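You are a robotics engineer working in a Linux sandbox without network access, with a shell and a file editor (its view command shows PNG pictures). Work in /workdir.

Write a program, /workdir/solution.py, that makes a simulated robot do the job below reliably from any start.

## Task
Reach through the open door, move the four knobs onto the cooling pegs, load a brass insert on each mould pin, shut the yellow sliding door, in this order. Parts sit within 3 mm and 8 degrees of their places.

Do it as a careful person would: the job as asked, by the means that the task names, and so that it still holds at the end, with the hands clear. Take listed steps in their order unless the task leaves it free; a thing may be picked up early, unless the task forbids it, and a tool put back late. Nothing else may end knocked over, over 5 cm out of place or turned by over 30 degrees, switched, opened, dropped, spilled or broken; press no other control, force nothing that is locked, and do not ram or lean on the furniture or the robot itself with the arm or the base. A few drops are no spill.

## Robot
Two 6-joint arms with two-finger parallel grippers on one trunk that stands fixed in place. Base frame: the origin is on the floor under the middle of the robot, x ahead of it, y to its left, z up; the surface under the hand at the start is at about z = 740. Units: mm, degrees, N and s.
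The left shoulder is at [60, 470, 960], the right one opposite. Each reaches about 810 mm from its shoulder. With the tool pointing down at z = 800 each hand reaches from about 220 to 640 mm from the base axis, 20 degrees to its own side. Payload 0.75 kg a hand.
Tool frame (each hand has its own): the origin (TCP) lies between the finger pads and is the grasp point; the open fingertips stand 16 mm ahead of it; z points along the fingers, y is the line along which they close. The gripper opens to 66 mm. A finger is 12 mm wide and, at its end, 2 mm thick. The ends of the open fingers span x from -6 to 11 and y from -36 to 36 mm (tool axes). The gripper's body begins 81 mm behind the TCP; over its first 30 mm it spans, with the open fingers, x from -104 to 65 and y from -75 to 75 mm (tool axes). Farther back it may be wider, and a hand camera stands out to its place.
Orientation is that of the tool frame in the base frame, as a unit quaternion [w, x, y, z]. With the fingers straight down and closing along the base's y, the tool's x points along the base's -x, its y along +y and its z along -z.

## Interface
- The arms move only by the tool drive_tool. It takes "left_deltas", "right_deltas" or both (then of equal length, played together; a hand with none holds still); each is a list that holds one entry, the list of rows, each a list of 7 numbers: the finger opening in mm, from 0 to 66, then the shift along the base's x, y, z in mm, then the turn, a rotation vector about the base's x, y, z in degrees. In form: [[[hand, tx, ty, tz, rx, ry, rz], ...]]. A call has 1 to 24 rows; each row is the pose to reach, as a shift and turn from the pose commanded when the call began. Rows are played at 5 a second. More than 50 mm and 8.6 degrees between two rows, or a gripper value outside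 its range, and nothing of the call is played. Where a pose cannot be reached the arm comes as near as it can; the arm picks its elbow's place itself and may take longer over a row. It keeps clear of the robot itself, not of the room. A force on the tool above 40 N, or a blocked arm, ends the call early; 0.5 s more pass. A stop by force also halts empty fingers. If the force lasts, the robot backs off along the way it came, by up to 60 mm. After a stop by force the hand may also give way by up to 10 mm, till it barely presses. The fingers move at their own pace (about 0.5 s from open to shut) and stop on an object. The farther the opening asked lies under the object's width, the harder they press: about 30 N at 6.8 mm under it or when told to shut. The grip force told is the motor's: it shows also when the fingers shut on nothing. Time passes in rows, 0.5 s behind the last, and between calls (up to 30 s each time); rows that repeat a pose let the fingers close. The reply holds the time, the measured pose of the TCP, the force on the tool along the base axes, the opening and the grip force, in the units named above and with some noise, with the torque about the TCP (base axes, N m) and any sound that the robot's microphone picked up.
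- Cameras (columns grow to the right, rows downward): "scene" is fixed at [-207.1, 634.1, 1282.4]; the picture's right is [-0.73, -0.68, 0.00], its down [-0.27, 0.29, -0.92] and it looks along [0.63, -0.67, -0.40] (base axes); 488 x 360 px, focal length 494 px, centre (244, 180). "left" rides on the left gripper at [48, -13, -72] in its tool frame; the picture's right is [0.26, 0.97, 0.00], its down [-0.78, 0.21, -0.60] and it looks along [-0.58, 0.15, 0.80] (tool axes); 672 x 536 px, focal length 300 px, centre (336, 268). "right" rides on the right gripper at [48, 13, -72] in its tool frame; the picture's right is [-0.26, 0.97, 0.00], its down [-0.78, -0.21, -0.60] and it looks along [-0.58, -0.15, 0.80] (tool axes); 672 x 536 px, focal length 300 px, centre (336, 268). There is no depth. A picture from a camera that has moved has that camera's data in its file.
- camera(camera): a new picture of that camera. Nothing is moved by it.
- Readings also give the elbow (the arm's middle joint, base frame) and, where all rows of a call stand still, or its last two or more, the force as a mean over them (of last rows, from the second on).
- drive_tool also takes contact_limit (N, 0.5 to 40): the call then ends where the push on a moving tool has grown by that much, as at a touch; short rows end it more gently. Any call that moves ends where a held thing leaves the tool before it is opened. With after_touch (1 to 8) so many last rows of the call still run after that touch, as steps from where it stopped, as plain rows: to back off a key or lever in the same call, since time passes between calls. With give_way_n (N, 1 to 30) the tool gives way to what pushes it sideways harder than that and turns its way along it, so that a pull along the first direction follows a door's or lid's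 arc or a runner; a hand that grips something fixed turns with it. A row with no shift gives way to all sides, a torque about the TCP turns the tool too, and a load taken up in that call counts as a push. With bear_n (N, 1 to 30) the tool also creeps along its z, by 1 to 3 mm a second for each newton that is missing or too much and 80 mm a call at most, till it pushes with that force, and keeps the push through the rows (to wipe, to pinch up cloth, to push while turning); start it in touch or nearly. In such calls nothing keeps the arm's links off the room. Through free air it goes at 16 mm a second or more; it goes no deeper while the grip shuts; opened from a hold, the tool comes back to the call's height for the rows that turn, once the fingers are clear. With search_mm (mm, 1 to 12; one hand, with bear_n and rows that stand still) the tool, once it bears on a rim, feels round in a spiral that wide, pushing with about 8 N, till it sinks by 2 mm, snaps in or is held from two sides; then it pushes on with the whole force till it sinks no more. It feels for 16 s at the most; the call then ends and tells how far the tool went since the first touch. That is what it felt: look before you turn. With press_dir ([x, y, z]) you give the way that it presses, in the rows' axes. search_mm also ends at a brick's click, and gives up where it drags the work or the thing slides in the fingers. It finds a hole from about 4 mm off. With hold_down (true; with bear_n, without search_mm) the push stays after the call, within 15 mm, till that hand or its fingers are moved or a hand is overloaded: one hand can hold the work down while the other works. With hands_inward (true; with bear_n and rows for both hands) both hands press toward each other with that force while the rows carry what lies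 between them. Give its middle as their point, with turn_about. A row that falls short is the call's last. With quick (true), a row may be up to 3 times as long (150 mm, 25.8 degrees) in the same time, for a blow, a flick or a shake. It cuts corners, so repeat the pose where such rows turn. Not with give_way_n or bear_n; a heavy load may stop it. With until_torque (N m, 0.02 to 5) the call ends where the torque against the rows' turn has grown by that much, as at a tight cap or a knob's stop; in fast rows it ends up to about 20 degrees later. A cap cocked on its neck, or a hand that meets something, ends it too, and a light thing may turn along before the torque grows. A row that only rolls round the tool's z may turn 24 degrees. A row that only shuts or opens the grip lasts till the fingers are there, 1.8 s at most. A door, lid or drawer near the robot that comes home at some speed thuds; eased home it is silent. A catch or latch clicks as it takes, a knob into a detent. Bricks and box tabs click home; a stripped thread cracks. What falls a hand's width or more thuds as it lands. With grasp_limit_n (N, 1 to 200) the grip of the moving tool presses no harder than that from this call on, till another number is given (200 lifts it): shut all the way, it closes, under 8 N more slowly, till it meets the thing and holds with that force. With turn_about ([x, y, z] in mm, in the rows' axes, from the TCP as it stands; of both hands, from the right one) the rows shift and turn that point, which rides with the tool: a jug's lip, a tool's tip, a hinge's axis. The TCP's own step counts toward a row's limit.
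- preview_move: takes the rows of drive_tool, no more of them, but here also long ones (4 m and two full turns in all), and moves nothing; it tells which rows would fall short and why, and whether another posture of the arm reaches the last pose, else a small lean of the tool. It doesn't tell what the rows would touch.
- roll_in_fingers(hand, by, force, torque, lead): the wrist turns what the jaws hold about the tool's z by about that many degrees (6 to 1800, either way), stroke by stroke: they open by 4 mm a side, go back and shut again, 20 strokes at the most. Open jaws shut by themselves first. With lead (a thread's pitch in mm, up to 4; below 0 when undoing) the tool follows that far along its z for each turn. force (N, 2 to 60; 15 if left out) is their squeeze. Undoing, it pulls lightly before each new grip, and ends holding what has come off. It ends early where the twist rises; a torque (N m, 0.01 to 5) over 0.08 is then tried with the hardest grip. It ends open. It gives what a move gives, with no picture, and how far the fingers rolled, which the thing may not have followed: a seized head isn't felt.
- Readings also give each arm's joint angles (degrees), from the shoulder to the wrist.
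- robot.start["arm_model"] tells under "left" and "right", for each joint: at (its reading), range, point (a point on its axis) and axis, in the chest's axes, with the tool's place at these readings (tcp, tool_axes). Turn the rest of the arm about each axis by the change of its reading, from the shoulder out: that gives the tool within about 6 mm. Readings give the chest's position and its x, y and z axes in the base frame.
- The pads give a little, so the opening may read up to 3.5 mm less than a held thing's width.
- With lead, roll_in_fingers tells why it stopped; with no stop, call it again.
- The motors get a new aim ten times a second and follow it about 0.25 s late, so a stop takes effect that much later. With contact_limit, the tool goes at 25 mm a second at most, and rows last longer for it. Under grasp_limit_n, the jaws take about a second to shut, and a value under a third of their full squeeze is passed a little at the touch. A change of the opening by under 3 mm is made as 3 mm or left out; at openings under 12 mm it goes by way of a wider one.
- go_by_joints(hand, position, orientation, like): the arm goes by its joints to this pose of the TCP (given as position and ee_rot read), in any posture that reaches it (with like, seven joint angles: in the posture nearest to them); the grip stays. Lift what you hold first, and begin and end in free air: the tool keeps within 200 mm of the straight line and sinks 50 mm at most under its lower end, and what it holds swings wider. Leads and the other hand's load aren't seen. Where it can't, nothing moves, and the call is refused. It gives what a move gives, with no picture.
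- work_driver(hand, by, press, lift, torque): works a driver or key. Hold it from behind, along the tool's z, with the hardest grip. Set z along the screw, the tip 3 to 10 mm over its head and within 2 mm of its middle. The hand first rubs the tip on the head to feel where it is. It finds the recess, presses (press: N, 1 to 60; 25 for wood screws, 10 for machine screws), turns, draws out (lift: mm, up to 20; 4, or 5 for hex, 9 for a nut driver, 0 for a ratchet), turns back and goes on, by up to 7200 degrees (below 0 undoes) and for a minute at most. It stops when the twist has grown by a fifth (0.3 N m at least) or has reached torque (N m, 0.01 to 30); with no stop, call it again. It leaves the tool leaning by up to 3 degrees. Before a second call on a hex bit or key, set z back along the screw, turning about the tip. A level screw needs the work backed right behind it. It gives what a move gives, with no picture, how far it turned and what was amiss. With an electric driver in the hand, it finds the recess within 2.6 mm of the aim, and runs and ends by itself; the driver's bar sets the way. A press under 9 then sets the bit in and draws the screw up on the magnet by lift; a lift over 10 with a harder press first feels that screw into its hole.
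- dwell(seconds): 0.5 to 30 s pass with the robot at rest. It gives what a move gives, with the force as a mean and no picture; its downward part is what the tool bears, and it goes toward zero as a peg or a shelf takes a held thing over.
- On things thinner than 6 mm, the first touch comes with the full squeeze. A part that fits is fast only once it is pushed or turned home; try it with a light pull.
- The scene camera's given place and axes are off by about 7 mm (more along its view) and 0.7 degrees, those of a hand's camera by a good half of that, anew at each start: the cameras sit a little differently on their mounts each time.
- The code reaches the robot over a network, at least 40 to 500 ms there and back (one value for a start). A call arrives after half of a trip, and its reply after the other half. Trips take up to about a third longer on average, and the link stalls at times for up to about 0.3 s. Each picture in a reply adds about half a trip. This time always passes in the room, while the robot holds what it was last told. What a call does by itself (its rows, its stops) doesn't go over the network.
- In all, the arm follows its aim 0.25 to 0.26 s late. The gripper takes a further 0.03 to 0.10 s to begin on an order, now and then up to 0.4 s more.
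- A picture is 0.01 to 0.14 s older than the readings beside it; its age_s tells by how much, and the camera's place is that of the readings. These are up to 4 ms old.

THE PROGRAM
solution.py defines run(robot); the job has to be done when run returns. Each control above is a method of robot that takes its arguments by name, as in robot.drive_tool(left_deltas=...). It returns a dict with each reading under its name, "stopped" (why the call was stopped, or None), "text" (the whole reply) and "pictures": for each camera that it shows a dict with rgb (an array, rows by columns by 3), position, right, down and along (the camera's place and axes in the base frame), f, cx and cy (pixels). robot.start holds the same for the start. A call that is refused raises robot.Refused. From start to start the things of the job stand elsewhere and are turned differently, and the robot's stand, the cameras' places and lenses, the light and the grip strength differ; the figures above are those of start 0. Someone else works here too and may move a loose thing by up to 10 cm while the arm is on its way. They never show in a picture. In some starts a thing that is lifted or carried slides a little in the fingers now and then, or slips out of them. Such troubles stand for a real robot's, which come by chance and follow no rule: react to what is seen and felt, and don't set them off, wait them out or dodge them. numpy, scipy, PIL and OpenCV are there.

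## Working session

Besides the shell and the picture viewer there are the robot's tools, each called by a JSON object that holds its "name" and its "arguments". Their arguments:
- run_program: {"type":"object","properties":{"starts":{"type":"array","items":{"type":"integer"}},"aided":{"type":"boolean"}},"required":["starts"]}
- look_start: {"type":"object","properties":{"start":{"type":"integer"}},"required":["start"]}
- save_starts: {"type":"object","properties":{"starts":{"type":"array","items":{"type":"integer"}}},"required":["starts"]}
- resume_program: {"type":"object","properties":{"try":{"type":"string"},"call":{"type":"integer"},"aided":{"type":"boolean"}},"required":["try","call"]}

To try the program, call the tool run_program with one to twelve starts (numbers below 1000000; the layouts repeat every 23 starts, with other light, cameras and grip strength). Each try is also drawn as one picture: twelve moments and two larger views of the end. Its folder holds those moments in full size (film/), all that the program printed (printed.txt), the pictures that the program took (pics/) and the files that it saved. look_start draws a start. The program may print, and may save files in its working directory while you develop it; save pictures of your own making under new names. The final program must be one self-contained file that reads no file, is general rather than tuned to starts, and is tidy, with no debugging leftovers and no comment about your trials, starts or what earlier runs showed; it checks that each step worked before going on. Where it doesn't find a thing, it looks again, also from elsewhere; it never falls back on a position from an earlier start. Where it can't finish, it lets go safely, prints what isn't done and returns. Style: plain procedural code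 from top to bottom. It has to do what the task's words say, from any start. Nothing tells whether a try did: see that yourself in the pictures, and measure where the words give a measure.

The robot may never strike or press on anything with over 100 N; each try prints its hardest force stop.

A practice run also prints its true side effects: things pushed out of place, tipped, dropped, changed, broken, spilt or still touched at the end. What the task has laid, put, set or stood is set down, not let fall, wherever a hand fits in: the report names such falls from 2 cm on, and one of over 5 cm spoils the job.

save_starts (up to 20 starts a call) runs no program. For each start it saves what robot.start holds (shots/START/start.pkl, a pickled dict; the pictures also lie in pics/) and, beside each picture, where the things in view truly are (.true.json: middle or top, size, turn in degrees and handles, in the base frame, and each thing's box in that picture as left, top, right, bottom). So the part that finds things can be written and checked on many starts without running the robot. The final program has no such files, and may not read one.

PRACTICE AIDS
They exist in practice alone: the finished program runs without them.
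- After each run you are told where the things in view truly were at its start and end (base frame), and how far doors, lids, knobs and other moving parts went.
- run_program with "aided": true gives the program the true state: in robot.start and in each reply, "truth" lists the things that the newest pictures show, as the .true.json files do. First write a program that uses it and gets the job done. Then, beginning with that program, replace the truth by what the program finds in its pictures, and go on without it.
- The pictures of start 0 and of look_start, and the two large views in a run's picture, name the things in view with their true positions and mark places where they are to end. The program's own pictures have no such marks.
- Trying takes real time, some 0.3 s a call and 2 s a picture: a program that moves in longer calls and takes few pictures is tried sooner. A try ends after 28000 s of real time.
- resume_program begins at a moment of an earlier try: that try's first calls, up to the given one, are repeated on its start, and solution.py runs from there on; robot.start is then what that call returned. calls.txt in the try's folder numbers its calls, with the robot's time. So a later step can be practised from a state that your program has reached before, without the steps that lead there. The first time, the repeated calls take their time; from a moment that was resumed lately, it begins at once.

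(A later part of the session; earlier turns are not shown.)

```bash
cd /workdir; ls; ls runs dev src; wc -l src/*.py dev/dbg.py; cat src/p1.py
```

```text
__pycache__
build.sh
dev
pics
runs
shots
solution.py
src
start0
tab.py
dev:
G.pkl
ba.py
base0.py
base1.py
cams.pkl
cams2.pkl
dbg.py
e1.py
e2.py
e3.py
e4.py
e5.py
e6.py
geo.py
kin.py
mont.py
off.py
plot.py
rp.py
sv.py
t1.py
t10.py
t11.py
t12.py
t13.py
t14.py
t15.py
t16.py
t17.py
t18.py
t19.py
t2.py
t20.py
t21.py
t22.py
t23.py
t24.py
t25.py
t26.py
t27.py
t3.py
t4.py
t5.py
t6.py
t7.py
t8.py
t9.py

runs:
002_start1
004_start0
005_start0
005_start6
006_start1
006_start4
006_start6
007_start6
008_start6
009_start6
010_start6
011_start6
012_start6

src:
p1.py
p2.py
p3.py
p4.py
p5.py
  732 src/p1.py
  265 src/p2.py
  241 src/p3.py
  144 src/p4.py
  400 src/p5.py
   45 dev/dbg.py
 1827 total
"""Take the four knobs off the mould, load a brass insert on each pin and shut the door.

The hand cameras see the machine's edges, which tell both where the machine stands and how far the
arms' readings are off. Every part is looked at again before it is gripped, while it is held and
after it is let go. Lengths are in mm, angles in degrees.
"""
from itertools import product
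from types import SimpleNamespace

import cv2
import numpy as np
from scipy.linalg import block_diag
from scipy.optimize import linear_sum_assignment
from scipy.sparse.csgraph import dijkstra
from scipy.spatial.transform import Rotation

UP = np.array([0.0, 0.0, 1.0])
HANDS = ("left", "right")
LOG = []
NOTE = TRACE = SEEN = lambda *a: None

# ---------------------------------------------------------------------------------------------
# The equipment. x and y count from the middle of the mould, z from the floor. Each frame has its
# own shift and turn, which is measured; the machine's carries the others.
# ---------------------------------------------------------------------------------------------
FRAMES = ("machine", "mould", "cooling", "rack", "door")
TABLE_Z = 740.0
MOULD_Z = 835.0
PLATE_Z = 752.0
DOOR_TRAVEL = 395.0
HANDLE = np.array([-126.2, 235.4, 930.0])
HANDLE_RADIUS, HANDLE_HALF = 8.0, 66.0
DISC_RADIUS = 21.8
PIN_RADIUS, PIN_TOP_RADIUS = 4.0, 2.9
PIN_HEIGHT = {"mould": 15.0, "cooling": 13.8, "rack": 6.8}
PINS = {
    "mould": [(x, y, MOULD_Z) for x in (42.2, -42.2) for y in (43.6, -43.6)],
    "cooling": [(-193.0, -190.0 + 70.0 * k, PLATE_Z) for k in (1.5, 0.5, -0.5, -1.5)],
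    "rack": [(-193.0, 170.0 + 50.0 * k, PLATE_Z) for k in (1.5, 0.5, -0.5, -1.5)],
}

# Colour mixes (red, green, blue) that are higher inside an outline than outside.
YELLOW = np.array([0.5, 0.5, -1.0])
BLUISH = np.array([-1.0, 0.0, 1.0])
STEEL = np.array([-4.0, 0.0, 4.0])
DARK_STEEL = np.array([1.5, 0.0, -2.5])
BRIGHT = np.array([0.33, 0.34, 0.33])
REDDISH = np.array([1.0, 0.0, 0.0])
BRASS = np.array([1.2, 0.0, -2.0])
GREY = np.column_stack([BRIGHT + 0.3 * REDDISH, 2 * BLUISH, -BLUISH])

# name: frame, lowest corner, highest corner, colour of the outline if it serves as a landmark
BOXES = {
    "table": ("machine", (-330, -1200, 700), (700, 1200, TABLE_Z), None),
    "sill": ("machine", (-92.6, -210, TABLE_Z), (-66, 600, 754), None),
    "bed": ("machine", (-67, -210, TABLE_Z), (440, 210, 779.7), None),
    "slide": ("mould", (-69.5, -97, 783), (69.5, 97, 789.5), None),
    "runners": ("machine", (-66, -91, 779.7), (400, 91, 784.5), None),
    "mould": ("mould", (-63.7, -84.6, 789.5), (62.2, 84.6, MOULD_Z), DARK_STEEL),
    "left panel": ("machine", (-48, 200, 779.7), (402.6, 205, 860.2), YELLOW),
    "right panel": ("machine", (-48, -205, 779.7), (402.6, -200, 860.2), YELLOW),
    "left pane": ("machine", (-48, 202, 866), (440, 205, 1300), None),
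    "right pane": ("machine", (-48, -205, 866), (440, -202, 1300), None),
    "left post": ("machine", (-66, 194.8, 779.7), (-48, 210, 1300), YELLOW),
    "right post": ("machine", (-66, -210, 779.7), (-48, -194.8, 1300), YELLOW),
    "top rail": ("machine", (-100, -215, 1275), (-47, 610, 1320), None),
    "press": ("machine", (170, -150, 925), (420, 150, 1300), None),
    "door": ("door", (-85.8, 195.6, 758), (-75.5, 605, 1280), YELLOW),
    "handle foot": ("door", (-126, 227.4, 862), (-86, 243.4, 878), None),
    "handle head": ("door", (-126, 227.4, 982), (-86, 243.4, 998), None),
    "cooling": ("cooling", (-234.7, -339.6, TABLE_Z), (-165.6, -40.7, PLATE_Z), BLUISH),
    "rack": ("rack", (-224.8, 60.5, TABLE_Z), (-175.5, 279.8, PLATE_Z), -BRIGHT),
}
DOOR_BOXES = ("door", "handle", "handle foot", "handle head")
SILL_EDGE = ("machine", (-92.6, -209.7, 753.6), (-70, 190, 753.6), STEEL)
# Room kept free for the leaflet stand beside the machine, and the robot's own deck (base frame).
LEAFLET_ROOM = [((-150, -750, 740), (200, -225, 830)), ((-110, -750, 740), (200, -225, 920)),
                ((-50, -750, 740), (200, -225, 1010)), ((-215, -750, 740), (200, -400, 800))]
DECK = ((-220, -620, 780), (178, 620, 833))

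# rings: radius and height above the middle along the part's outline; grip_at: height of the grip
KNOB = SimpleNamespace(name="knob", rings=((22, -14), (19, 9), (15.5, 14)), half=14.0, radius=22.0,
                       colour=GREY, sure=0.6, reversible=False, goal="cooling",
                       opening=58.0, gaps=(30, 47), grip_at=-3.0)
INSERT = SimpleNamespace(name="insert", rings=((7.8, -9), (7.8, 9)), half=9.0, radius=8.0,
                         colour=BRASS, sure=0.7, reversible=True, goal="mould",
                         opening=34.0, gaps=(9, 19.5), grip_at=1.2)
BORE_RADIUS, BORE_END = 4.4, 8.6
EDGE_ERROR = 0.3

# ---------------------------------------------------------------------------------------------
# The hand (tool frame). A finger's y counts outward from its gripping face.
# ---------------------------------------------------------------------------------------------
GRIP_POINT = np.array([3.5, 0.0, 11.0])
FINGER_EDGES = np.array([[(8.6, -0.7, 14.9), (0.1, -0.9, 14.6)],
                         [(-0.1, -0.9, 15.4), (-23.9, 5.6, -52.1)],
                         [(8.6, 0.6, 16.8), (18.5, 20.5, -30.8)]])
FINGER_PIECES = [np.array(p, float) for p in (
    [(8.5, 0, 17), (0, 0, 15.5), (8.5, 2, 17), (0, 2, 15.5), (-29, 8, -50), (-29, 25, -50),
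     (17, 6, -33), (18, 19, -33), (15, 8, -55), (15, 25, -55)],
    [(x, y, z) for x, z in ((17, -33), (27, -42), (28, -48), (24, -56), (21, -66), (-29, -50),
                            (-25, -66)) for y in (6, 25)])]
# z, and the spans in x and y there
FINGER_SECTIONS = ((16.5, 0, 8.6, -0.9, 1.2), (11, -1.7, 9.8, -0.5, 3), (4, -4.3, 11.3, 0.2, 5.7),
                   (-5, -7.6, 13.2, 1.1, 9.3), (-16, -12, 15.5, 2.2, 13.6), (-29, -17, 18, 3.5, 19.5),
                   (-43, -23, 28, 5, 25), (-57, -27, 25, 6, 25))
# Middle and radius: the fingers' rail, the brackets on both sides and the wrist.
BODY_SPHERES = (*((0, y, -88, 28) for y in (-52, -26, 0, 26, 52)), (38, 0, -105, 25),
                (-82, 0, -112, 31), (-45, 0, -128, 26), (0, 0, -125, 38), (0, 0, -160, 38),
                (0, 0, -198, 38))
PATH_MARGIN = 22.0
HOVER = 38.0
DEAR = 10.0
RELEASE = 14.0
HANDLE_GRIP = np.array([3.0, 0.0, 5.0])
# The attitudes of the hand to choose from.
YAWS = np.arange(-180.0, 180.0, 15.0)
LEANS = np.arange(-50.0, 81.0, 5.0)
# Half the dead band of each joint, and the joints' range with some room to spare.
PLAY = np.array([0.14, 0.28, 0.32, 0.15, 0.15, 0.15])
JOINT_LOW = np.array([-120.0, -60.0, 28.0, -150.0, 14.0, -165.0])
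JOINT_HIGH = np.array([120.0, 66.0, 168.0, 150.0, 118.0, 165.0])


class Setback(Exception):
    """A step did not work and has to be tried again."""


class GiveUp(Exception):
    """A step cannot be done."""


# ---------------------------------------------------------------------------------------------
# Geometry and kinematics
# ---------------------------------------------------------------------------------------------
def unit(v):
    return v / np.maximum(np.linalg.norm(v, axis=-1, keepdims=True), 1e-9)


def rotation(vector):
    return Rotation.from_rotvec(vector, degrees=True).as_matrix()


def rotation_vector(matrix):
    return Rotation.from_matrix(matrix).as_rotvec(degrees=True)


def about(axis, angle):
    """Rotation matrices about the axis of that index, for an angle or an array of them."""
    angle = np.radians(angle)
    i, j = (axis + 1) % 3, (axis + 2) % 3
    matrix = np.zeros(np.shape(angle) + (3, 3))
    matrix[..., axis, axis] = 1.0
    matrix[..., i, i] = matrix[..., j, j] = np.cos(angle)
    matrix[..., j, i] = np.sin(angle)
    matrix[..., i, j] = -np.sin(angle)
    return matrix


def angle_between(a, b):
    return np.degrees(np.arccos(np.clip(np.sum(unit(a) * unit(b), axis=-1), -1, 1)))


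def across(axis):
    """Two unit vectors square to the axis and to each other; the first is level."""
    first = unit(np.cross(UP, axis)) if abs(axis[2]) < 0.9999 else np.array([0.0, 1.0, 0.0])
    return np.array([first, np.cross(axis, first)])


def hand_attitude(yaw, lean):
    """Tool axes with the fingers closing level and leaning from straight down toward yaw."""
    return about(2, yaw) @ about(1, 180.0 - np.asarray(lean))


def chain(arm, q):
    """Elbow, wrist, TCP and tool axes for one or many sets of the six joint angles."""
    q = np.asarray(q, float)
    swing = about(2, arm.side * q[..., 0])
    elbow = arm.shoulder + (swing @ about(1, q[..., 1] + arm.crook))[..., 2] * arm.lengths[0]
    forearm = swing @ about(1, q[..., 1] + q[..., 2])
    wrist = elbow + forearm[..., 2] * arm.lengths[1]
    axes = (forearm @ about(2, arm.side * q[..., 3]) @ about(1, q[..., 4])
            @ about(2, arm.side * q[..., 5]))
    return elbow, wrist, wrist + axes[..., 2] * arm.lengths[2], axes


def forward(arm, q):
    return chain(arm, q)[2:]


def inverse(arm, position, axes):
    """Joint angles for one or many tool poses, with the elbow up. Out of reach, the elbow is
    straight, which lies outside the joints' range."""
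    upper, fore, hand = arm.lengths
    to_wrist = position - axes[..., 2] * hand - arm.shoulder
    heading = np.degrees(np.arctan2(to_wrist[..., 1], to_wrist[..., 0]))
    span = np.linalg.norm(to_wrist, axis=-1)
    aim = angle_between(to_wrist, UP)
    rise, drop = (np.degrees(np.arccos(np.clip((a * a + span ** 2 - b * b) / (2 * a * span), -1, 1)))
                  for a, b in ((upper, fore), (fore, upper)))
    rest = np.swapaxes(about(2, heading) @ about(1, aim + drop), -1, -2) @ axes
    return np.stack([arm.side * heading, aim - rise - arm.crook, rise + drop + arm.crook,
                     arm.side * np.degrees(np.arctan2(rest[..., 1, 2], rest[..., 0, 2])),
                     np.degrees(np.arccos(np.clip(rest[..., 2, 2], -1, 1))),
                     arm.side * np.degrees(np.arctan2(rest[..., 2, 1], -rest[..., 2, 0]))], axis=-1)


def joints_near(arm, q, position, axes=None):
    """The joint angles nearest to q that give this position and, if given, these axes."""
    for _ in range(2):
        positions, attitudes = forward(arm, q + np.vstack([np.zeros(6), 0.01 * np.eye(6)]))
        misses = position - positions
        if axes is not None:
            misses = np.hstack([misses, 5 * rotation_vector(axes @ np.swapaxes(attitudes, 1, 2))])
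        slope = (misses[0] - misses[1:]).T / 0.01
        q = q + np.linalg.solve(slope.T @ slope + 0.01 * np.eye(6), slope.T @ misses[0])
    return q


def picture_axes(picture):
    return Rotation.from_matrix(np.column_stack([picture[k] for k in ("right", "down", "along")])
                                ).as_matrix()


def take_reading(arm, reply):
    """Note an arm's joints and grip from a reply; the TCP's reading refines the joints'."""
    coarse = np.delete(np.array(reply[arm.name + "_joint angles"], float), 2)
    arm.q = joints_near(arm, coarse, np.array(reply[arm.name + "_position"], float))
    arm.gap = float(reply[arm.name + "_finger_gap"])
    arm.force = np.array(reply[arm.name + "_wrist_force"], float)


def new_arm(start, name):
    model = start["arm_model"][name]
    shoulder, elbow, wrist = (np.array(model["point"][k], float) for k in (1, 3, 5))
    upper = elbow - shoulder
    outward = about(2, -np.sign(shoulder[1]) * model["at"][0])[:, 0]
    arm = SimpleNamespace(
        name=name, side=-np.sign(shoulder[1]), index=12 * HANDS.index(name),
        shoulder=shoulder + np.array(start["chest position"]),
        lengths=np.linalg.norm([upper, wrist - elbow, np.array(model["tcp"]) - wrist], axis=1),
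        crook=np.degrees(np.arctan2(upper @ outward, upper[2])) - model["at"][1],
        opening=66.0, held=None, grip=None, parked=False)
    take_reading(arm, start)
    arm.command = arm.q.copy()
    position, axes = forward(arm, arm.q)
    picture = start["pictures"][name]
    arm.mount = (np.array(picture["position"]) - position) @ axes, axes.T @ picture_axes(picture)
    return arm


# ---------------------------------------------------------------------------------------------
# What is believed about the arms' errors and the equipment's place (a Kalman filter). For each
# arm: six joint offsets, the camera's shift and its turn; for each frame: x, y and turn.
# ---------------------------------------------------------------------------------------------
def new_world(robot):
    arm_spread = [1.0, 1.0, 1.0, 2.5, 2.0, 2.5] + [3.5] * 3 + [0.3] * 3
    frame_spread = [30, 30, 5] + [3, 3, 0.5] + [4, 4, 0.7] * 2 + [1, 6, 0.05]
    return SimpleNamespace(
        robot=robot, arms=[new_arm(robot.start, name) for name in HANDS], parts=[],
        state=np.zeros(39), cov=np.diag(np.square(2 * arm_spread + frame_spread)),
        turn_of=KNOB, knob_lost=False, lost_at=None, searched=False, setbacks=0, random=np.random.default_rng(0))


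def frame_slice(frame):
    return slice(24 + 3 * FRAMES.index(frame), 27 + 3 * FRAMES.index(frame))


def frame_pose(state, frame):
    """Origin and axes of a frame in the base frame."""
    x, y, turn = state[frame_slice("machine")]
    origin, axes = np.array([x, y, 0.0]), about(2, turn)
    if frame != "machine":
        x, y, turn = state[frame_slice(frame)]
        origin, axes = origin + axes @ [x, y, 0.0], axes @ about(2, turn)
    return origin, axes


def placed(state, frame, points):
    origin, axes = frame_pose(state, frame)
    return origin + np.asarray(points, float) @ axes.T


def true_joints(world, arm):
    return arm.q + world.state[arm.index:arm.index + 6]


def tool_pose(world, arm):
    return forward(arm, true_joints(world, arm))


def camera_at(state, view):
    """The camera of a view, with the errors of this state taken out."""
    errors = state[view.arm.index:view.arm.index + 12]
    position, axes = forward(view.arm, view.q + errors[:6])
    return SimpleNamespace(position=position + axes @ (view.arm.mount[0] + errors[6:9]),
                           axes=axes @ rotation(errors[9:]) @ view.arm.mount[1],
                           f=view.f, centre=view.centre, tool=(position, axes))


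def slopes(function, x):
    """A function's values at x, and their derivatives."""
    now = function(x)
    return now, np.array([(function(x + 0.01 * d) - now) / 0.01 for d in np.eye(len(x))]).T
< truncated lines 394-542 >
...AREST) > 0)


def circle(centre, axis, radius, count=40):
    turn = np.linspace(0, 2 * np.pi, count, endpoint=False)
    return centre + radius * np.column_stack([np.cos(turn), np.sin(turn)]) @ across(axis)


def round_outline(camera, corners, count):
    """Points along the outline of a convex body, and the outward normals in the picture."""
    pixels = project(camera, corners)
    hull = cv2.convexHull(pixels.astype(np.float32), returnPoints=False)[:, 0]
    hull = np.append(hull, hull[0])
    run = np.append(0, np.cumsum(np.linalg.norm(np.diff(pixels[hull], axis=0), axis=1)))
    stops = np.linspace(0, run[-1], count, endpoint=False)
    points = np.column_stack([np.interp(stops, run, corners[hull, k]) for k in range(3)])
    pixels = project(camera, points)
    normals = unit(np.roll(pixels, 1, 0) - np.roll(pixels, -1, 0))[:, ::-1] * [1, -1]
    return points, normals * np.sign(np.sum((pixels - pixels.mean(0)) * normals))


def line_outline(camera, start, end, outward, count):
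    """Points along a straight edge, and its normals in the picture on the outward side."""
    points = start + np.outer((np.arange(count) + 0.5) / count, end - start)
    pixels = project(camera, points)
    normals = unit(project(camera, points + unit(end - start)) - pixels)[:, ::-1] * [1, -1]
    side = np.sum((project(camera, points + outward) - pixels) * normals, axis=1)
    return points, normals * np.sign(side)[:, None]


def box_outlines(camera, pose, low, high):
    """The edges of a box between a face that the camera sees and one that it doesn't."""
    origin, axes = pose
    eye = (camera.position - origin) @ axes
    corners = np.array([low, high], float)
    facing = np.array([eye < corners[0], eye > corners[1]])
    for k, a, b in product(range(3), (0, 1), (0, 1)):
        i, j = (k + 1) % 3, (k + 2) % 3
        if facing[a, i] != facing[b, j] and high[k] - low[k] > 25:
            ends, outward = corners.copy(), np.zeros(3)
            ends[:, i], ends[:, j] = corners[a, i], corners[b, j]
            outward[[i, j]] = 2 * a - 1, 2 * b - 1
            yield line_outline(camera, *(origin + ends @ axes.T), axes @ outward,
                               int((high[k] - low[k]) / 6))


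def landmarks(state, camera):
    """The outlines of the equipment, each as frame, colour, points and normals."""
    marks = [(frame, colour, *edge) for frame, low, high, colour in (*BOXES.values(), SILL_EDGE)
             if colour is not None
             for edge in box_outlines(camera, frame_pose(state, frame), low, high)]
    handle = placed(state, "door", HANDLE)
    marks += [("door", -YELLOW, *line_outline(camera, edge - 48 * UP, edge + 48 * UP, edge - handle, 16))
              for edge in handle + np.outer([-1, 1], HANDLE_RADIUS * across(unit(handle - camera.position))[0])]
    rounds = [("mould", BRIGHT, foot, DISC_RADIUS, 60) for foot in PINS["mould"]]
    rounds += [(frame, REDDISH, foot + UP * PIN_HEIGHT[frame], PIN_TOP_RADIUS, 16)
               for frame in ("cooling", "rack") for foot in PINS[frame]]
    for frame, colour, centre, radius, count in rounds:
        corners = placed(state, frame, circle(np.array(centre), UP, radius))
        if np.all((corners - camera.position) @ camera.axes[:, 2] > 20):
            points, normals = round_outline(camera, corners, count)
            whole = (frame != "mould") | (np.abs((points - placed(state, frame, UP))
                                                 @ frame_pose(state, frame)[1][:, 0]) < 60.0)
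            marks.append((frame, colour, points[whole], normals[whole]))
    return marks


def contrast(inside, outside, colour):
    """How much more of a colour, or of any of several, lies inside than outside, relative to the
    brightness."""
    step = (inside - outside) @ colour
    if colour.ndim == 2:
        step = step.max(axis=-1)
    return step / ((inside + outside) @ BRIGHT / 2 + 25)


def outline_match(view, points, normals, colour, width):
    """For each point from -1 to 1, how well the picture shows an edge there; and which of the
    points lie in the picture."""
    pixels = project(view.camera, points)
    step = contrast(sample(view.rgb, pixels - width * normals),
                    sample(view.rgb, pixels + width * normals), colour)
    return np.clip(step / 0.4, -1, 1), in_picture(view, points)


def edge_steps(view, pixels, normals, colour, reach):
    """Offsets along the normals, in half pixels up to reach, and the step in colour at each."""
    offsets = np.arange(-reach - 2.5, reach + 2.6, 0.5)
    profile = sample(view.rgb, pixels[:, None] + offsets[:, None] * normals[:, None])
    inside = (profile[:, :-8] + profile[:, 1:-7] + profile[:, 2:-6] + profile[:, 3:-5]) / 4
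    outside = (profile[:, 5:-3] + profile[:, 6:-2] + profile[:, 7:-1] + profile[:, 8:]) / 4
    level = profile.mean(1, keepdims=True)
    return offsets[4:-4], contrast(level + (inside - outside) / 2, level - (inside - outside) / 2, colour)


def find_edges(view, pixels, normals, colour, reach):
    """The best edge within reach along each normal: its pixel, and whether there is one."""
    offsets, steps = edge_steps(view, pixels, normals, colour, reach)
    best = 1 + np.argmax((steps * np.exp(-0.5 * (offsets / reach) ** 2))[:, 1:-1], axis=1)
    rows = np.arange(len(pixels))
    for _ in range(2):
        climb = np.sign(steps[rows, best + 1] - steps[rows, best - 1]).astype(int)
        best = np.clip(np.where(steps[rows, best + climb] > steps[rows, best], best + climb, best),
                       1, len(offsets) - 2)
    before, peak, after = (steps[rows, best + k] for k in (-1, 0, 1))
    shift = offsets[best] + 0.25 * (after - before) / np.maximum(2 * peak - before - after, 1e-6)
    return pixels + shift[:, None] * normals, (peak > 0.1) & (peak >= np.maximum(before, after))


# ---------------------------------------------------------------------------------------------
# Measuring the camera's mount, the arms' errors and the equipment's place
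# ---------------------------------------------------------------------------------------------
def finger_outlines(camera, gap):
    """Three edges near the tip of each finger, as points and normals."""
    edges = []
    for side in (-1, 1):
        middle = finger_points(camera, gap, side, np.array([-2.0, 8.0, -15.0]))
        for edge in FINGER_EDGES:
            start, end = finger_points(camera, gap, side, edge)
            edges.append(line_outline(camera, start, end, unit((start + end) / 2 - middle), 20))
    return [np.array(column) for column in zip(*edges)]


def measure_mount(world, views):
    """Find how a camera sits on its hand from where its views show the open fingers. True if
    each of their edges was found."""
    shift = slice(views[0].arm.index + 6, views[0].arm.index + 9)
    camera, gap = camera_at(world.state, views[0]), views[0].gap
    points, normals = (column.reshape(120, -1) for column in finger_outlines(camera, gap))
    best = np.zeros(3)
    for spread, width in ((4.0, 4.0), (1.2, 2.0)):
        tries = best + spread * world.random.normal(size=(4000, 3))
        pixels = project(camera, points - (tries @ camera.tool[1].T)[:, None])
        steps = [contrast(sample(view.rgb, pixels - width * normals),
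                          sample(view.rgb, pixels + width * normals), -BRIGHT) for view in views]
        best = tries[np.argmax(np.clip(steps, -0.3, 0.6).mean((0, 2)))]

    def pixels_for(state):
        camera = camera_at(state, views[0])
        return project(camera, finger_outlines(camera, gap)[0].reshape(-1, 3))

    def misses(state):
        return np.sum((pixels_for(state) - edges) * normals, axis=-1)[found] / 2.5

    estimate = world.state.copy()
    estimate[shift] += best
    for reach in (5.0, 3.0):
        edges, found = (np.array(column) for column in zip(
            *(find_edges(view, pixels_for(estimate), normals, -BRIGHT, reach) for view in views)))
        estimate, cov = fit_step(misses, estimate, world.state, world.cov, reach / 5)
    world.state, world.cov = estimate, cov
    found[found] = np.abs(misses(estimate)) < 0.6
    LOG.append(("wide", found.any(0).reshape(6, -1).mean(1)))
    return found.any(0).reshape(6, -1).mean(1).min() > 0.5


def measure_attitude(world, view):
    """Turn the camera till the picture's straight lines run along the machine's axes."""
    grey = (255 * (view.rgb @ BRIGHT / 255) ** 0.6).astype(np.uint8)
    lines = cv2.createLineSegmentDetector().detect(grey)[0].reshape(-1, 2, 2) + 0.5
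    lengths = np.linalg.norm(lines[:, 0] - lines[:, 1], axis=1)
    lines, weights = lines[lengths > 25], np.minimum(lengths[lengths > 25], 120)

    def planes(state):
        rays = rays_through(camera_at(state, view), lines)
        return unit(np.cross(rays[:, 0], rays[:, 1])) @ frame_pose(state, "machine")[1]

    normals, best = planes(world.state), np.zeros(3)
    for spread, sharpness in (((7, 7, 20), 0.02), ((1.5, 1.5, 1.5), 0.006)):
        tries = best + world.random.uniform(-1, 1, (12000, 3)) * spread
        off = np.abs(rotation(tries) @ normals.T).min(1)
        best = tries[np.argmax(np.exp(-(off / sharpness) ** 2) @ weights)]

    def attitude(state):
        return frame_pose(state, "machine")[1].T @ camera_at(state, view).axes

    seen, estimate = rotation(best) @ attitude(world.state), world.state
    for _ in range(2):
        estimate, cov = fit_step(lambda s: rotation_vector(attitude(s) @ seen.T) / 0.4,
                                 estimate, world.state, world.cov, 1e3)
    world.state, world.cov = estimate, cov


def search_frame(world, views, frame, xs, ys, step):
    """Move a frame to where its outlines fit the views best, near any of these shifts."""
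    index = frame_slice(frame).start
    nearby = np.array(list(product(np.linspace(-step / 2, step / 2, 11), repeat=2)))
    best = (-np.inf, None)
    for node in product(xs, ys):
        state = world.state.copy()
        state[index:index + 2] = node
        shifts = np.pad(nearby, ((0, 0), (0, 1))) @ frame_pose(state, frame)[1].T
        score = np.zeros(len(nearby))
        for view in views:
            for own, colour, points, normals in landmarks(state, view.camera):
                if frame in ("machine", own):
                    match, shown = outline_match(view, points[::2] + shifts[:, None], normals[::2],
                                                 colour, 4.0)
                    score += np.sum((match - 0.2) * shown, axis=1)
        best = max(best, (score.max(), tuple(node + nearby[np.argmax(score)])))
    world.state[index:index + 2] = best[1]


def likeliest_change(world, slope, strengths):
    """The change of state that puts most outline points on edges. slope tells how it moves each
    point along its normal, strengths how strong the edges are there, in steps of half a pixel."""
    root = np.linalg.cholesky(world.cov)
    effects, sizes, directions = np.linalg.svd(slope @ root, full_matrices=False)
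    effects, directions = (effects * sizes)[:, :9], directions[:9]
    stride = np.linalg.norm(effects, axis=0) / np.sqrt(len(effects))
    rows, middle = np.arange(len(strengths)), strengths.shape[1] // 2
    tries = world.random.normal(size=(2500, len(directions))) * world.random.uniform(0, 3.5, (2500, 1))
    for blur in (7.0, 5.0, 3.5, 2.5, 1.8, 1.2):
        kernel = np.exp(-0.5 * (np.arange(-3 * blur, 3 * blur, 0.5) / blur) ** 2)
        merit = np.max([np.roll(strengths, k - len(kernel) // 2, 1) * weight
                        for k, weight in enumerate(kernel)], axis=0)
        columns = np.clip(np.rint(2 * tries @ effects.T).astype(int) + middle, 0, 2 * middle)
        scores = merit[rows, columns].sum(1) - 0.5 * np.square(tries).sum(1)
        best = tries[np.argsort(-scores)[:100]]
        jumps = world.random.normal(size=(1500, len(directions))) * np.minimum(0.3 * blur / stride, 0.6)
        tries = np.vstack([best, np.tile(best, (15, 1)) + jumps])
    LOG.append(("wide", np.round(stride, 1), np.round(best[0], 1)))
    return root @ (best[0] @ directions)


def measure_place(world, view):
    """Fit the equipment's outlines to a view. Returns how many points of each frame fit, and how
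    many should have."""
    drift = np.zeros(len(world.state))
    drift[frame_slice("mould").start:] = [0.2, 0.2, 0.02] * 3 + [0.1, 0.5, 0.0]
    world.cov = world.cov + np.diag(drift ** 2)
    set_camera(world, view)
    obstacles = in_the_way(world, view)
    marks = landmarks(world.state, view.camera)
    points, normals = (np.concatenate([m[k] for m in marks]) for k in (2, 3))
    owner = np.concatenate([np.full(len(m[2]), k) for k, m in enumerate(marks)])
    shown = in_picture(view, points)
    shown[shown] = in_sight(view.camera.position, obstacles, points[shown])
    points, normals, owner = points[shown], normals[shown], owner[shown]
    frames = np.array([FRAMES.index(m[0]) for m in marks])[owner]

    def poses(state):
        origins, axes = zip(*(frame_pose(state, frame) for frame in FRAMES))
        return np.array(origins)[frames], np.array(axes)[frames]

    origins, axes = poses(world.state)
    local = np.einsum("ni,nij->nj", points - origins, axes)

    def pixels(state):
        origins, axes = poses(state)
        return project(camera_at(state, view), origins + np.einsum("nij,nj->ni", axes, local))

    def by_outline(function, state, reach):
        return [function(view, pixels(state)[owner == k], normals[owner == k], marks[k][1], reach)
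                for k in np.unique(owner)]

    def misses(state):
        return (np.sum((pixels(state) - edges) * normals, axis=1) / spread)[found]

    # The points of one outline share the error of its place in the model.
    shared = EDGE_ERROR * view.f / np.linalg.norm(points - view.camera.position, axis=1)
    spread = np.sqrt(1.0 + np.bincount(owner)[owner] * shared ** 2)
    strengths = np.concatenate([steps for _, steps in by_outline(edge_steps, world.state, 45.0)])
    slope = slopes(lambda state: np.sum(pixels(state) * normals, axis=1), world.state)[1]
    estimate = world.state + likeliest_change(world, slope, np.clip(strengths / 0.35, 0, 1))
    for reach in (5.0, 4.0, 3.0):
        edges, found = (np.concatenate(column) for column in zip(*by_outline(find_edges, estimate, reach)))
        estimate, cov = fit_step(misses, estimate, world.state, world.cov, 0.6 * reach / spread[found])
    world.state, world.cov = estimate, cov
    set_camera(world, view)
    fitting = frames[found][np.abs(misses(estimate)) * spread[found] < 1.0 + 2 * shared[found]]
    view.debug = (pixels(estimate), edges, found, normals, points, owner, marks)
    return {frame: (int(np.sum(fitting == k)), int(np.sum(frames == k)))
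            for k, frame in enumerate(FRAMES)}


def loosen_arm(world, arm, way):
    """An arm's errors change a little as its posture does."""
    joints = np.arange(arm.index, arm.index + 6)
    world.cov[joints, joints] += np.square([0.04, 0.08, 0.08, 0.1, 0.1, 0.1]) * min(way / 60, 2)
```

```bash
cd /workdir; cat src/p2.py
```

```text
# ---------------------------------------------------------------------------------------------
# Finding the knobs and inserts
# ---------------------------------------------------------------------------------------------
def grid(xs, ys):
    return np.stack(np.meshgrid(xs, ys), axis=-1).reshape(-1, 2)


def resting_height(kind, axis):
    """How far above the floor the middle of a part lies."""
    return max(r * np.hypot(axis[0], axis[1]) - h * axis[2] for r, h in kind.rings)


def postures(kind):
    """The axes with which a part can rest: standing, lying and on its head."""
    (foot, low), (top, high) = kind.rings[:2]
    lying = unit(np.array([high - low, 0.0, top - foot]))
    if kind.reversible:
        return [UP, *(about(2, np.arange(0, 180, 22.5)) @ lying)]
    return [UP, *(about(2, np.arange(0, 360, 30)) @ lying), -UP]


def likeness(view, kind):
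    """For each pixel from 0 to 1, how much its surroundings have the colour of such a part."""
    red, green, blue = np.log(view.rgb + 10).transpose(2, 0, 1)
    if kind is INSERT:
        alike = (green - blue > 0.33) & (green - blue < 1.4) & (red - green > 0.04)
    else:
        alike = (np.abs(red - blue) < 0.25) & (green > np.log(45))
    return cv2.blur(alike.astype(np.float32), (7, 7))


def part_outlines(camera, kind, centre, axis):
    """A part's outline and, if it shows, an insert's bore, each as colour, points and normals."""
    corners = np.concatenate([circle(centre + h * axis, axis, r) for r, h in kind.rings])
    outlines = [(kind.colour, *round_outline(camera, corners, 60))]
    facing = unit(camera.position - centre) @ axis
    if kind is INSERT and abs(facing) > 0.25:
        bore = circle(centre + np.sign(facing) * BORE_END * axis, axis, BORE_RADIUS)
        outlines.append((-REDDISH, *round_outline(camera, bore, 24)))
    return outlines


def well_placed(view, points):
    """Which points the camera sees from near enough and from well above."""
    sight = points - view.camera.position
    distance = np.linalg.norm(sight, axis=-1)
    return (distance < 480) & (sight @ view.camera.axes[:, 2] > 35) & (-sight[..., 2] > 0.4 * distance)


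def resting_on(world, kind, spots, axis):
    """The middles of parts that rest on these spots with this axis."""
    return np.column_stack([spots[:, :2], floor_under(world, spots) + resting_height(kind, axis)])


def rough_scores(view, kind, centres, axis):
    """How well the picture shows a part with this axis at each of these places."""
    camera = view.camera
    scores = np.full(len(centres), -1.0)
    near = sample(view.likeness[kind.name], project(camera, centres)) > 0.15
    near |= ~in_picture(view, centres)
    if near.any():
        sight = centres[near] - camera.position
        first = unit(np.cross(sight, camera.axes[:, 0]))
        turn = np.linspace(0, 2 * np.pi, 20, endpoint=False)[:, None, None]
        outward = np.cos(turn) * first + np.sin(turn) * unit(np.cross(sight, first))
        radial = unit(outward - (outward @ axis)[..., None] * axis)
        rims = np.array([h * axis + r * radial for r, h in kind.rings])
        farthest = np.argmax(np.sum(rims * outward, axis=-1), axis=0)
        points = centres[near] + np.take_along_axis(rims, farthest[None, ..., None], 0)[0]
        normals = unit(project(camera, points + outward) - project(camera, points))
        match, shown = outline_match(view, points, normals, kind.colour, 2.5)
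        scores[near] = np.sum(match * shown, axis=0) / np.maximum(shown.sum(0), 14)
    return scores


def fit_part(view, obstacles, kind, centre, axis, spread, reaches):
    """Fit a part to a view, from a guess with the covariance of its shift and turn. The score
    tells how well it fits and shown how much of it is in sight, both from 0 to 1."""
    camera = view.camera
    per_mm = view.f / np.linalg.norm(centre - camera.position)
    estimate, cov = np.zeros(6), spread
    for reach in reaches:
        turn = rotation(estimate[3:])
        outlines = part_outlines(camera, kind, centre + estimate[:3], turn @ axis)
        points, normals = (np.concatenate([o[k] for o in outlines]) for k in (1, 2))
        reach = max(2.0, reach * per_mm)
        edges, found = (np.concatenate(column) for column in zip(
            *(find_edges(view, project(camera, p), n, colour, reach) for colour, p, n in outlines)))
        shown = in_picture(view, points) & in_sight(view.camera.position, obstacles, points)
        offsets = (points - centre - estimate[:3]) @ turn

        def misses(x):
            pixels = project(camera, centre + x[:3] + offsets @ rotation(x[3:]).T)
            return np.sum((pixels - edges) * normals, axis=1)[found & shown] / 2.0

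        estimate, cov = fit_step(misses, estimate, np.zeros(6), spread, reach / 4)
    match = np.concatenate([outline_match(view, p, n, colour, 2.0)[0] for colour, p, n in outlines])
    close = np.zeros(len(points))
    close[found & shown] = np.exp(-(2.0 * misses(estimate) / (0.7 + 0.4 * per_mm)) ** 2)
    merit = np.where(match > 0, match * (0.3 + 0.7 * close), match) * shown
    centre, axis = centre + estimate[:3], rotation(estimate[3:]) @ axis
    inside = centre + 0.55 * (points[:60] - centre)[shown[:60]]
    alike = sample(view.likeness[kind.name], project(camera, inside)).sum() / max(len(inside), 1)
    score = merit[:60].sum() / max(shown[:60].sum(), 30) + merit[60:].sum() / 48
    return SimpleNamespace(kind=kind, centre=centre, axis=axis, cov=cov, shown=shown[:60].mean(),
                           score=score * min(1.0, alike / 0.4), distance=view.f / per_mm, doubt=0,
                           debug=(project(camera, points), edges, found & shown, normals))


def resting_spread(axis):
    """The covariance of a guess at a part that rests on a level surface."""
    return np.diag(np.square([3.0, 3.0, 0.3, 0.5, 0.5, 0.5 if abs(axis[2]) > 0.9 else 12.0]))


def best_fit(world, view, obstacles, kind, near, axes):
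    """The place near a spot, and the posture among these, that fit the view best."""
    steps = np.linspace(-1, 1, 9) * (3 + kind.radius / 3)
    spots = near[:2] + grid(steps, steps)
    guesses = []
    for axis in axes:
        centres = resting_on(world, kind, spots, axis)
        scores = rough_scores(view, kind, centres, axis)
        guesses.append((scores.max(), centres[np.argmax(scores)], axis))
    guesses[1:] = sorted(guesses[1:], key=lambda guess: -guess[0])[:2]
    fits = [fit_part(view, obstacles, kind, centre, axis, resting_spread(axis), (2.5, 1.5, 1.0))
            for _, centre, axis in guesses]
    return max(fits, key=lambda fit: fit.score * min(1.0, fit.shown + 0.25) + 0.1 * fit.axis[2])


def parts_of(world, kind):
    return [part for part in world.parts if part.kind is kind]


def forget(world, part):
    """A part is no longer where it was; it has to be searched for, beginning there."""
    world.parts = [other for other in world.parts if other is not part]
    world.lost_at, world.searched = part.centre, False


def in_the_way(world, view, without=()):
    """The obstacles that may hide something from a view, with what its own hand holds."""
    held = view.arm.held
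    extra = [part_cone(held, 1.5)] if held and not among(held, without) else []
    return solids(world, without, extra, keep_free=False)


def check_part(world, view, part):
    """Measure a known part anew if the view shows it well; doubt it if it isn't there."""
    distance = np.linalg.norm(part.centre - view.camera.position)
    points = part_outlines(view.camera, part.kind, part.centre, part.axis)[0][1]
    if not well_placed(view, part.centre) or in_picture(view, points).mean() < 0.5:
        return
    obstacles = in_the_way(world, view, (part, "pins"))
    shown = np.mean(in_picture(view, points) & in_sight(view.camera.position, obstacles, points))
    if shown < (0.5 if distance < 150 else 0.7):
        return
    fit = best_fit(world, view, obstacles, part.kind, part.centre, [part.axis])
    if fit.score < part.kind.sure and (part.kind is INSERT or world.knob_lost):
        fit = best_fit(world, view, obstacles, part.kind, part.centre, postures(part.kind))
    LOG.append(("check", view, part.centre, fit))
    if fit.score > 0.7 * part.kind.sure:
        moved = np.linalg.norm(fit.centre - part.centre) > 5 and fit.score > part.kind.sure
        if moved or distance < max(150, 1.2 * part.distance):
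            vars(part).update(vars(fit), view=view)
        part.doubt = 0
    elif shown > 0.75:
        part.doubt += 1


def find_parts(world, view, kind, spots, axes):
    """Add the parts of a kind that the view shows on these spots and that aren't known yet."""
    spots = placed(world.state, "machine", np.pad(spots, ((0, 0), (0, 1))))[:, :2]
    centres = np.column_stack([spots, floor_under(world, spots) + kind.half])
    hopeful = well_placed(view, centres) & in_picture(view, centres)
    hopeful &= sample(view.likeness[kind.name], project(view.camera, centres)) > 0.15
    obstacles, centres = in_the_way(world, view, ("pins",)), centres[hopeful]
    centres = centres[distance_to(obstacles, centres + UP * kind.radius) > 0.6 * kind.radius]
    scores = np.max([rough_scores(view, kind, resting_on(world, kind, centres, axis), axis)
                     for axis in axes], axis=0)
    centres, scores = centres[scores > 0.4], scores[scores > 0.4]
    scores *= in_sight(view.camera.position, obstacles, centres + UP * kind.half)
    for _ in range(10):
        if not scores.any():
            break
        guess = centres[np.argmax(scores)]
        fit = best_fit(world, view, in_the_way(world, view, ("pins",)), kind, guess, axes)
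        LOG.append(("find", view, guess, fit))
        apart = all(np.linalg.norm(fit.centre - part.centre) > 0.85 * (kind.radius + part.kind.radius)
                    for part in world.parts)
        real = apart and fit.shown > 0.7 and fit.score > kind.sure
        if real:
            fit.view = view
            world.parts.append(fit)
        scores[np.linalg.norm(centres - guess, axis=1) < kind.radius * (1.7 if real else 0.8)] = 0


def measure_held(world, view):
    """Measure how the held part sits between the fingers; it may have slid, most likely down."""
    arm, part = view.arm, view.arm.held
    position, axes = view.camera.tool
    centre, axis = position + axes @ arm.grip[0], axes @ arm.grip[1]
    whole = SimpleNamespace(**{**vars(view), "free": np.ones_like(view.free)})
    obstacles = in_the_way(world, view, (part, "pins"))
    frame = np.column_stack([unit(np.cross(axes[:, 1], UP)), axes[:, 1], UP])

    def unlikeliness(centres, tilted):
        return (np.linalg.norm((centres - centre) @ frame / [30, 10, 150], axis=-1)
                + angle_between(tilted, axis) / 150)

    def fit_from(centre, axis, spread):
        spread = block_diag(frame, frame) * spread
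        return fit_part(whole, obstacles, part.kind, centre, axis, spread @ spread.T, (1.5, 1.0, 0.7))

    centres = centre + grid(np.arange(-9, 9.1, 1.0), np.arange(-18, 9.1, 0.75)) @ frame[:, ::2].T
    guesses = []
    for tilted in rotation(np.outer(range(-45, 46, 9), axes[:, 1])) @ axis:
        scores = rough_scores(whole, part.kind, centres, tilted) - unlikeliness(centres, tilted)
        guesses.append((scores.max(), centres[np.argmax(scores)], tilted))
    fits = [fit_from(centre, axis, (0.6, 0.7, 1.0, 1.0, 2.0, 1.0))]
    fits += [fit_from(*guess[1:], (1.0, 0.7, 2.0, 1.0, 4.0, 1.0))
             for guess in sorted(guesses, key=lambda guess: -guess[0])[:3]]
    fit = max(fits, key=lambda fit: fit.score - unlikeliness(fit.centre, fit.axis))
    LOG.append(("held", view, centre, fit))
    vars(part).update(vars(fit), view=view)
    arm.grip = (fit.centre - position) @ axes, fit.axis @ axes


def locate(world, view):
    """Fit the equipment to a view, allowing for greater errors of the arm if need be. A view that
    won't fit changes nothing."""
    state, cov = world.state, world.cov
    for doubt in (0.0, 1.0):
        joints = np.arange(view.arm.index, view.arm.index + 6)
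        world.cov[joints, joints] += doubt * np.square([0.3, 0.4, 0.4, 1.0, 1.0, 1.0])
        view.support = measure_place(world, view)
        fitting, shown = np.sum(list(view.support.values()), axis=0)
        if fitting >= 0.45 * shown:
            return
        world.state, world.cov = state, cov
    raise Setback("the picture does not match the machine")


def study(world, view):
    """Take from a view all that it tells about the equipment and the parts."""
    origin, axes = frame_pose(world.state, "machine")
    locate(world, view)
    for part in world.parts:
        part.centre = placed(world.state, "machine", (part.centre - origin) @ axes)
    view.likeness = {kind.name: likeness(view, kind) for kind in (KNOB, INSERT)}
    if view.arm.held:
        measure_held(world, view)
    for part in sorted(world.parts, key=lambda p: np.linalg.norm(p.centre - view.camera.position)):
        if not among(part, [arm.held for arm in world.arms]):
            check_part(world, view, part)
    for part in world.parts:
        if part.doubt >= 2:
            forget(world, part)
    if len(parts_of(world, KNOB)) < 4:
        spots = np.vstack([grid(range(-60, 61, 3), range(-81, 82, 3)), np.array(PINS["cooling"])[:, :2]])
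        find_parts(world, view, KNOB, spots, [UP])
    if len(parts_of(world, KNOB)) < 4 and world.knob_lost:
        find_parts(world, view, KNOB, grid(range(-320, 200, 4), range(-500, 600, 4)), postures(KNOB))
    find_parts(world, view, INSERT, grid(range(-320, 200, 3), range(-500, 600, 3)), postures(INSERT))
```

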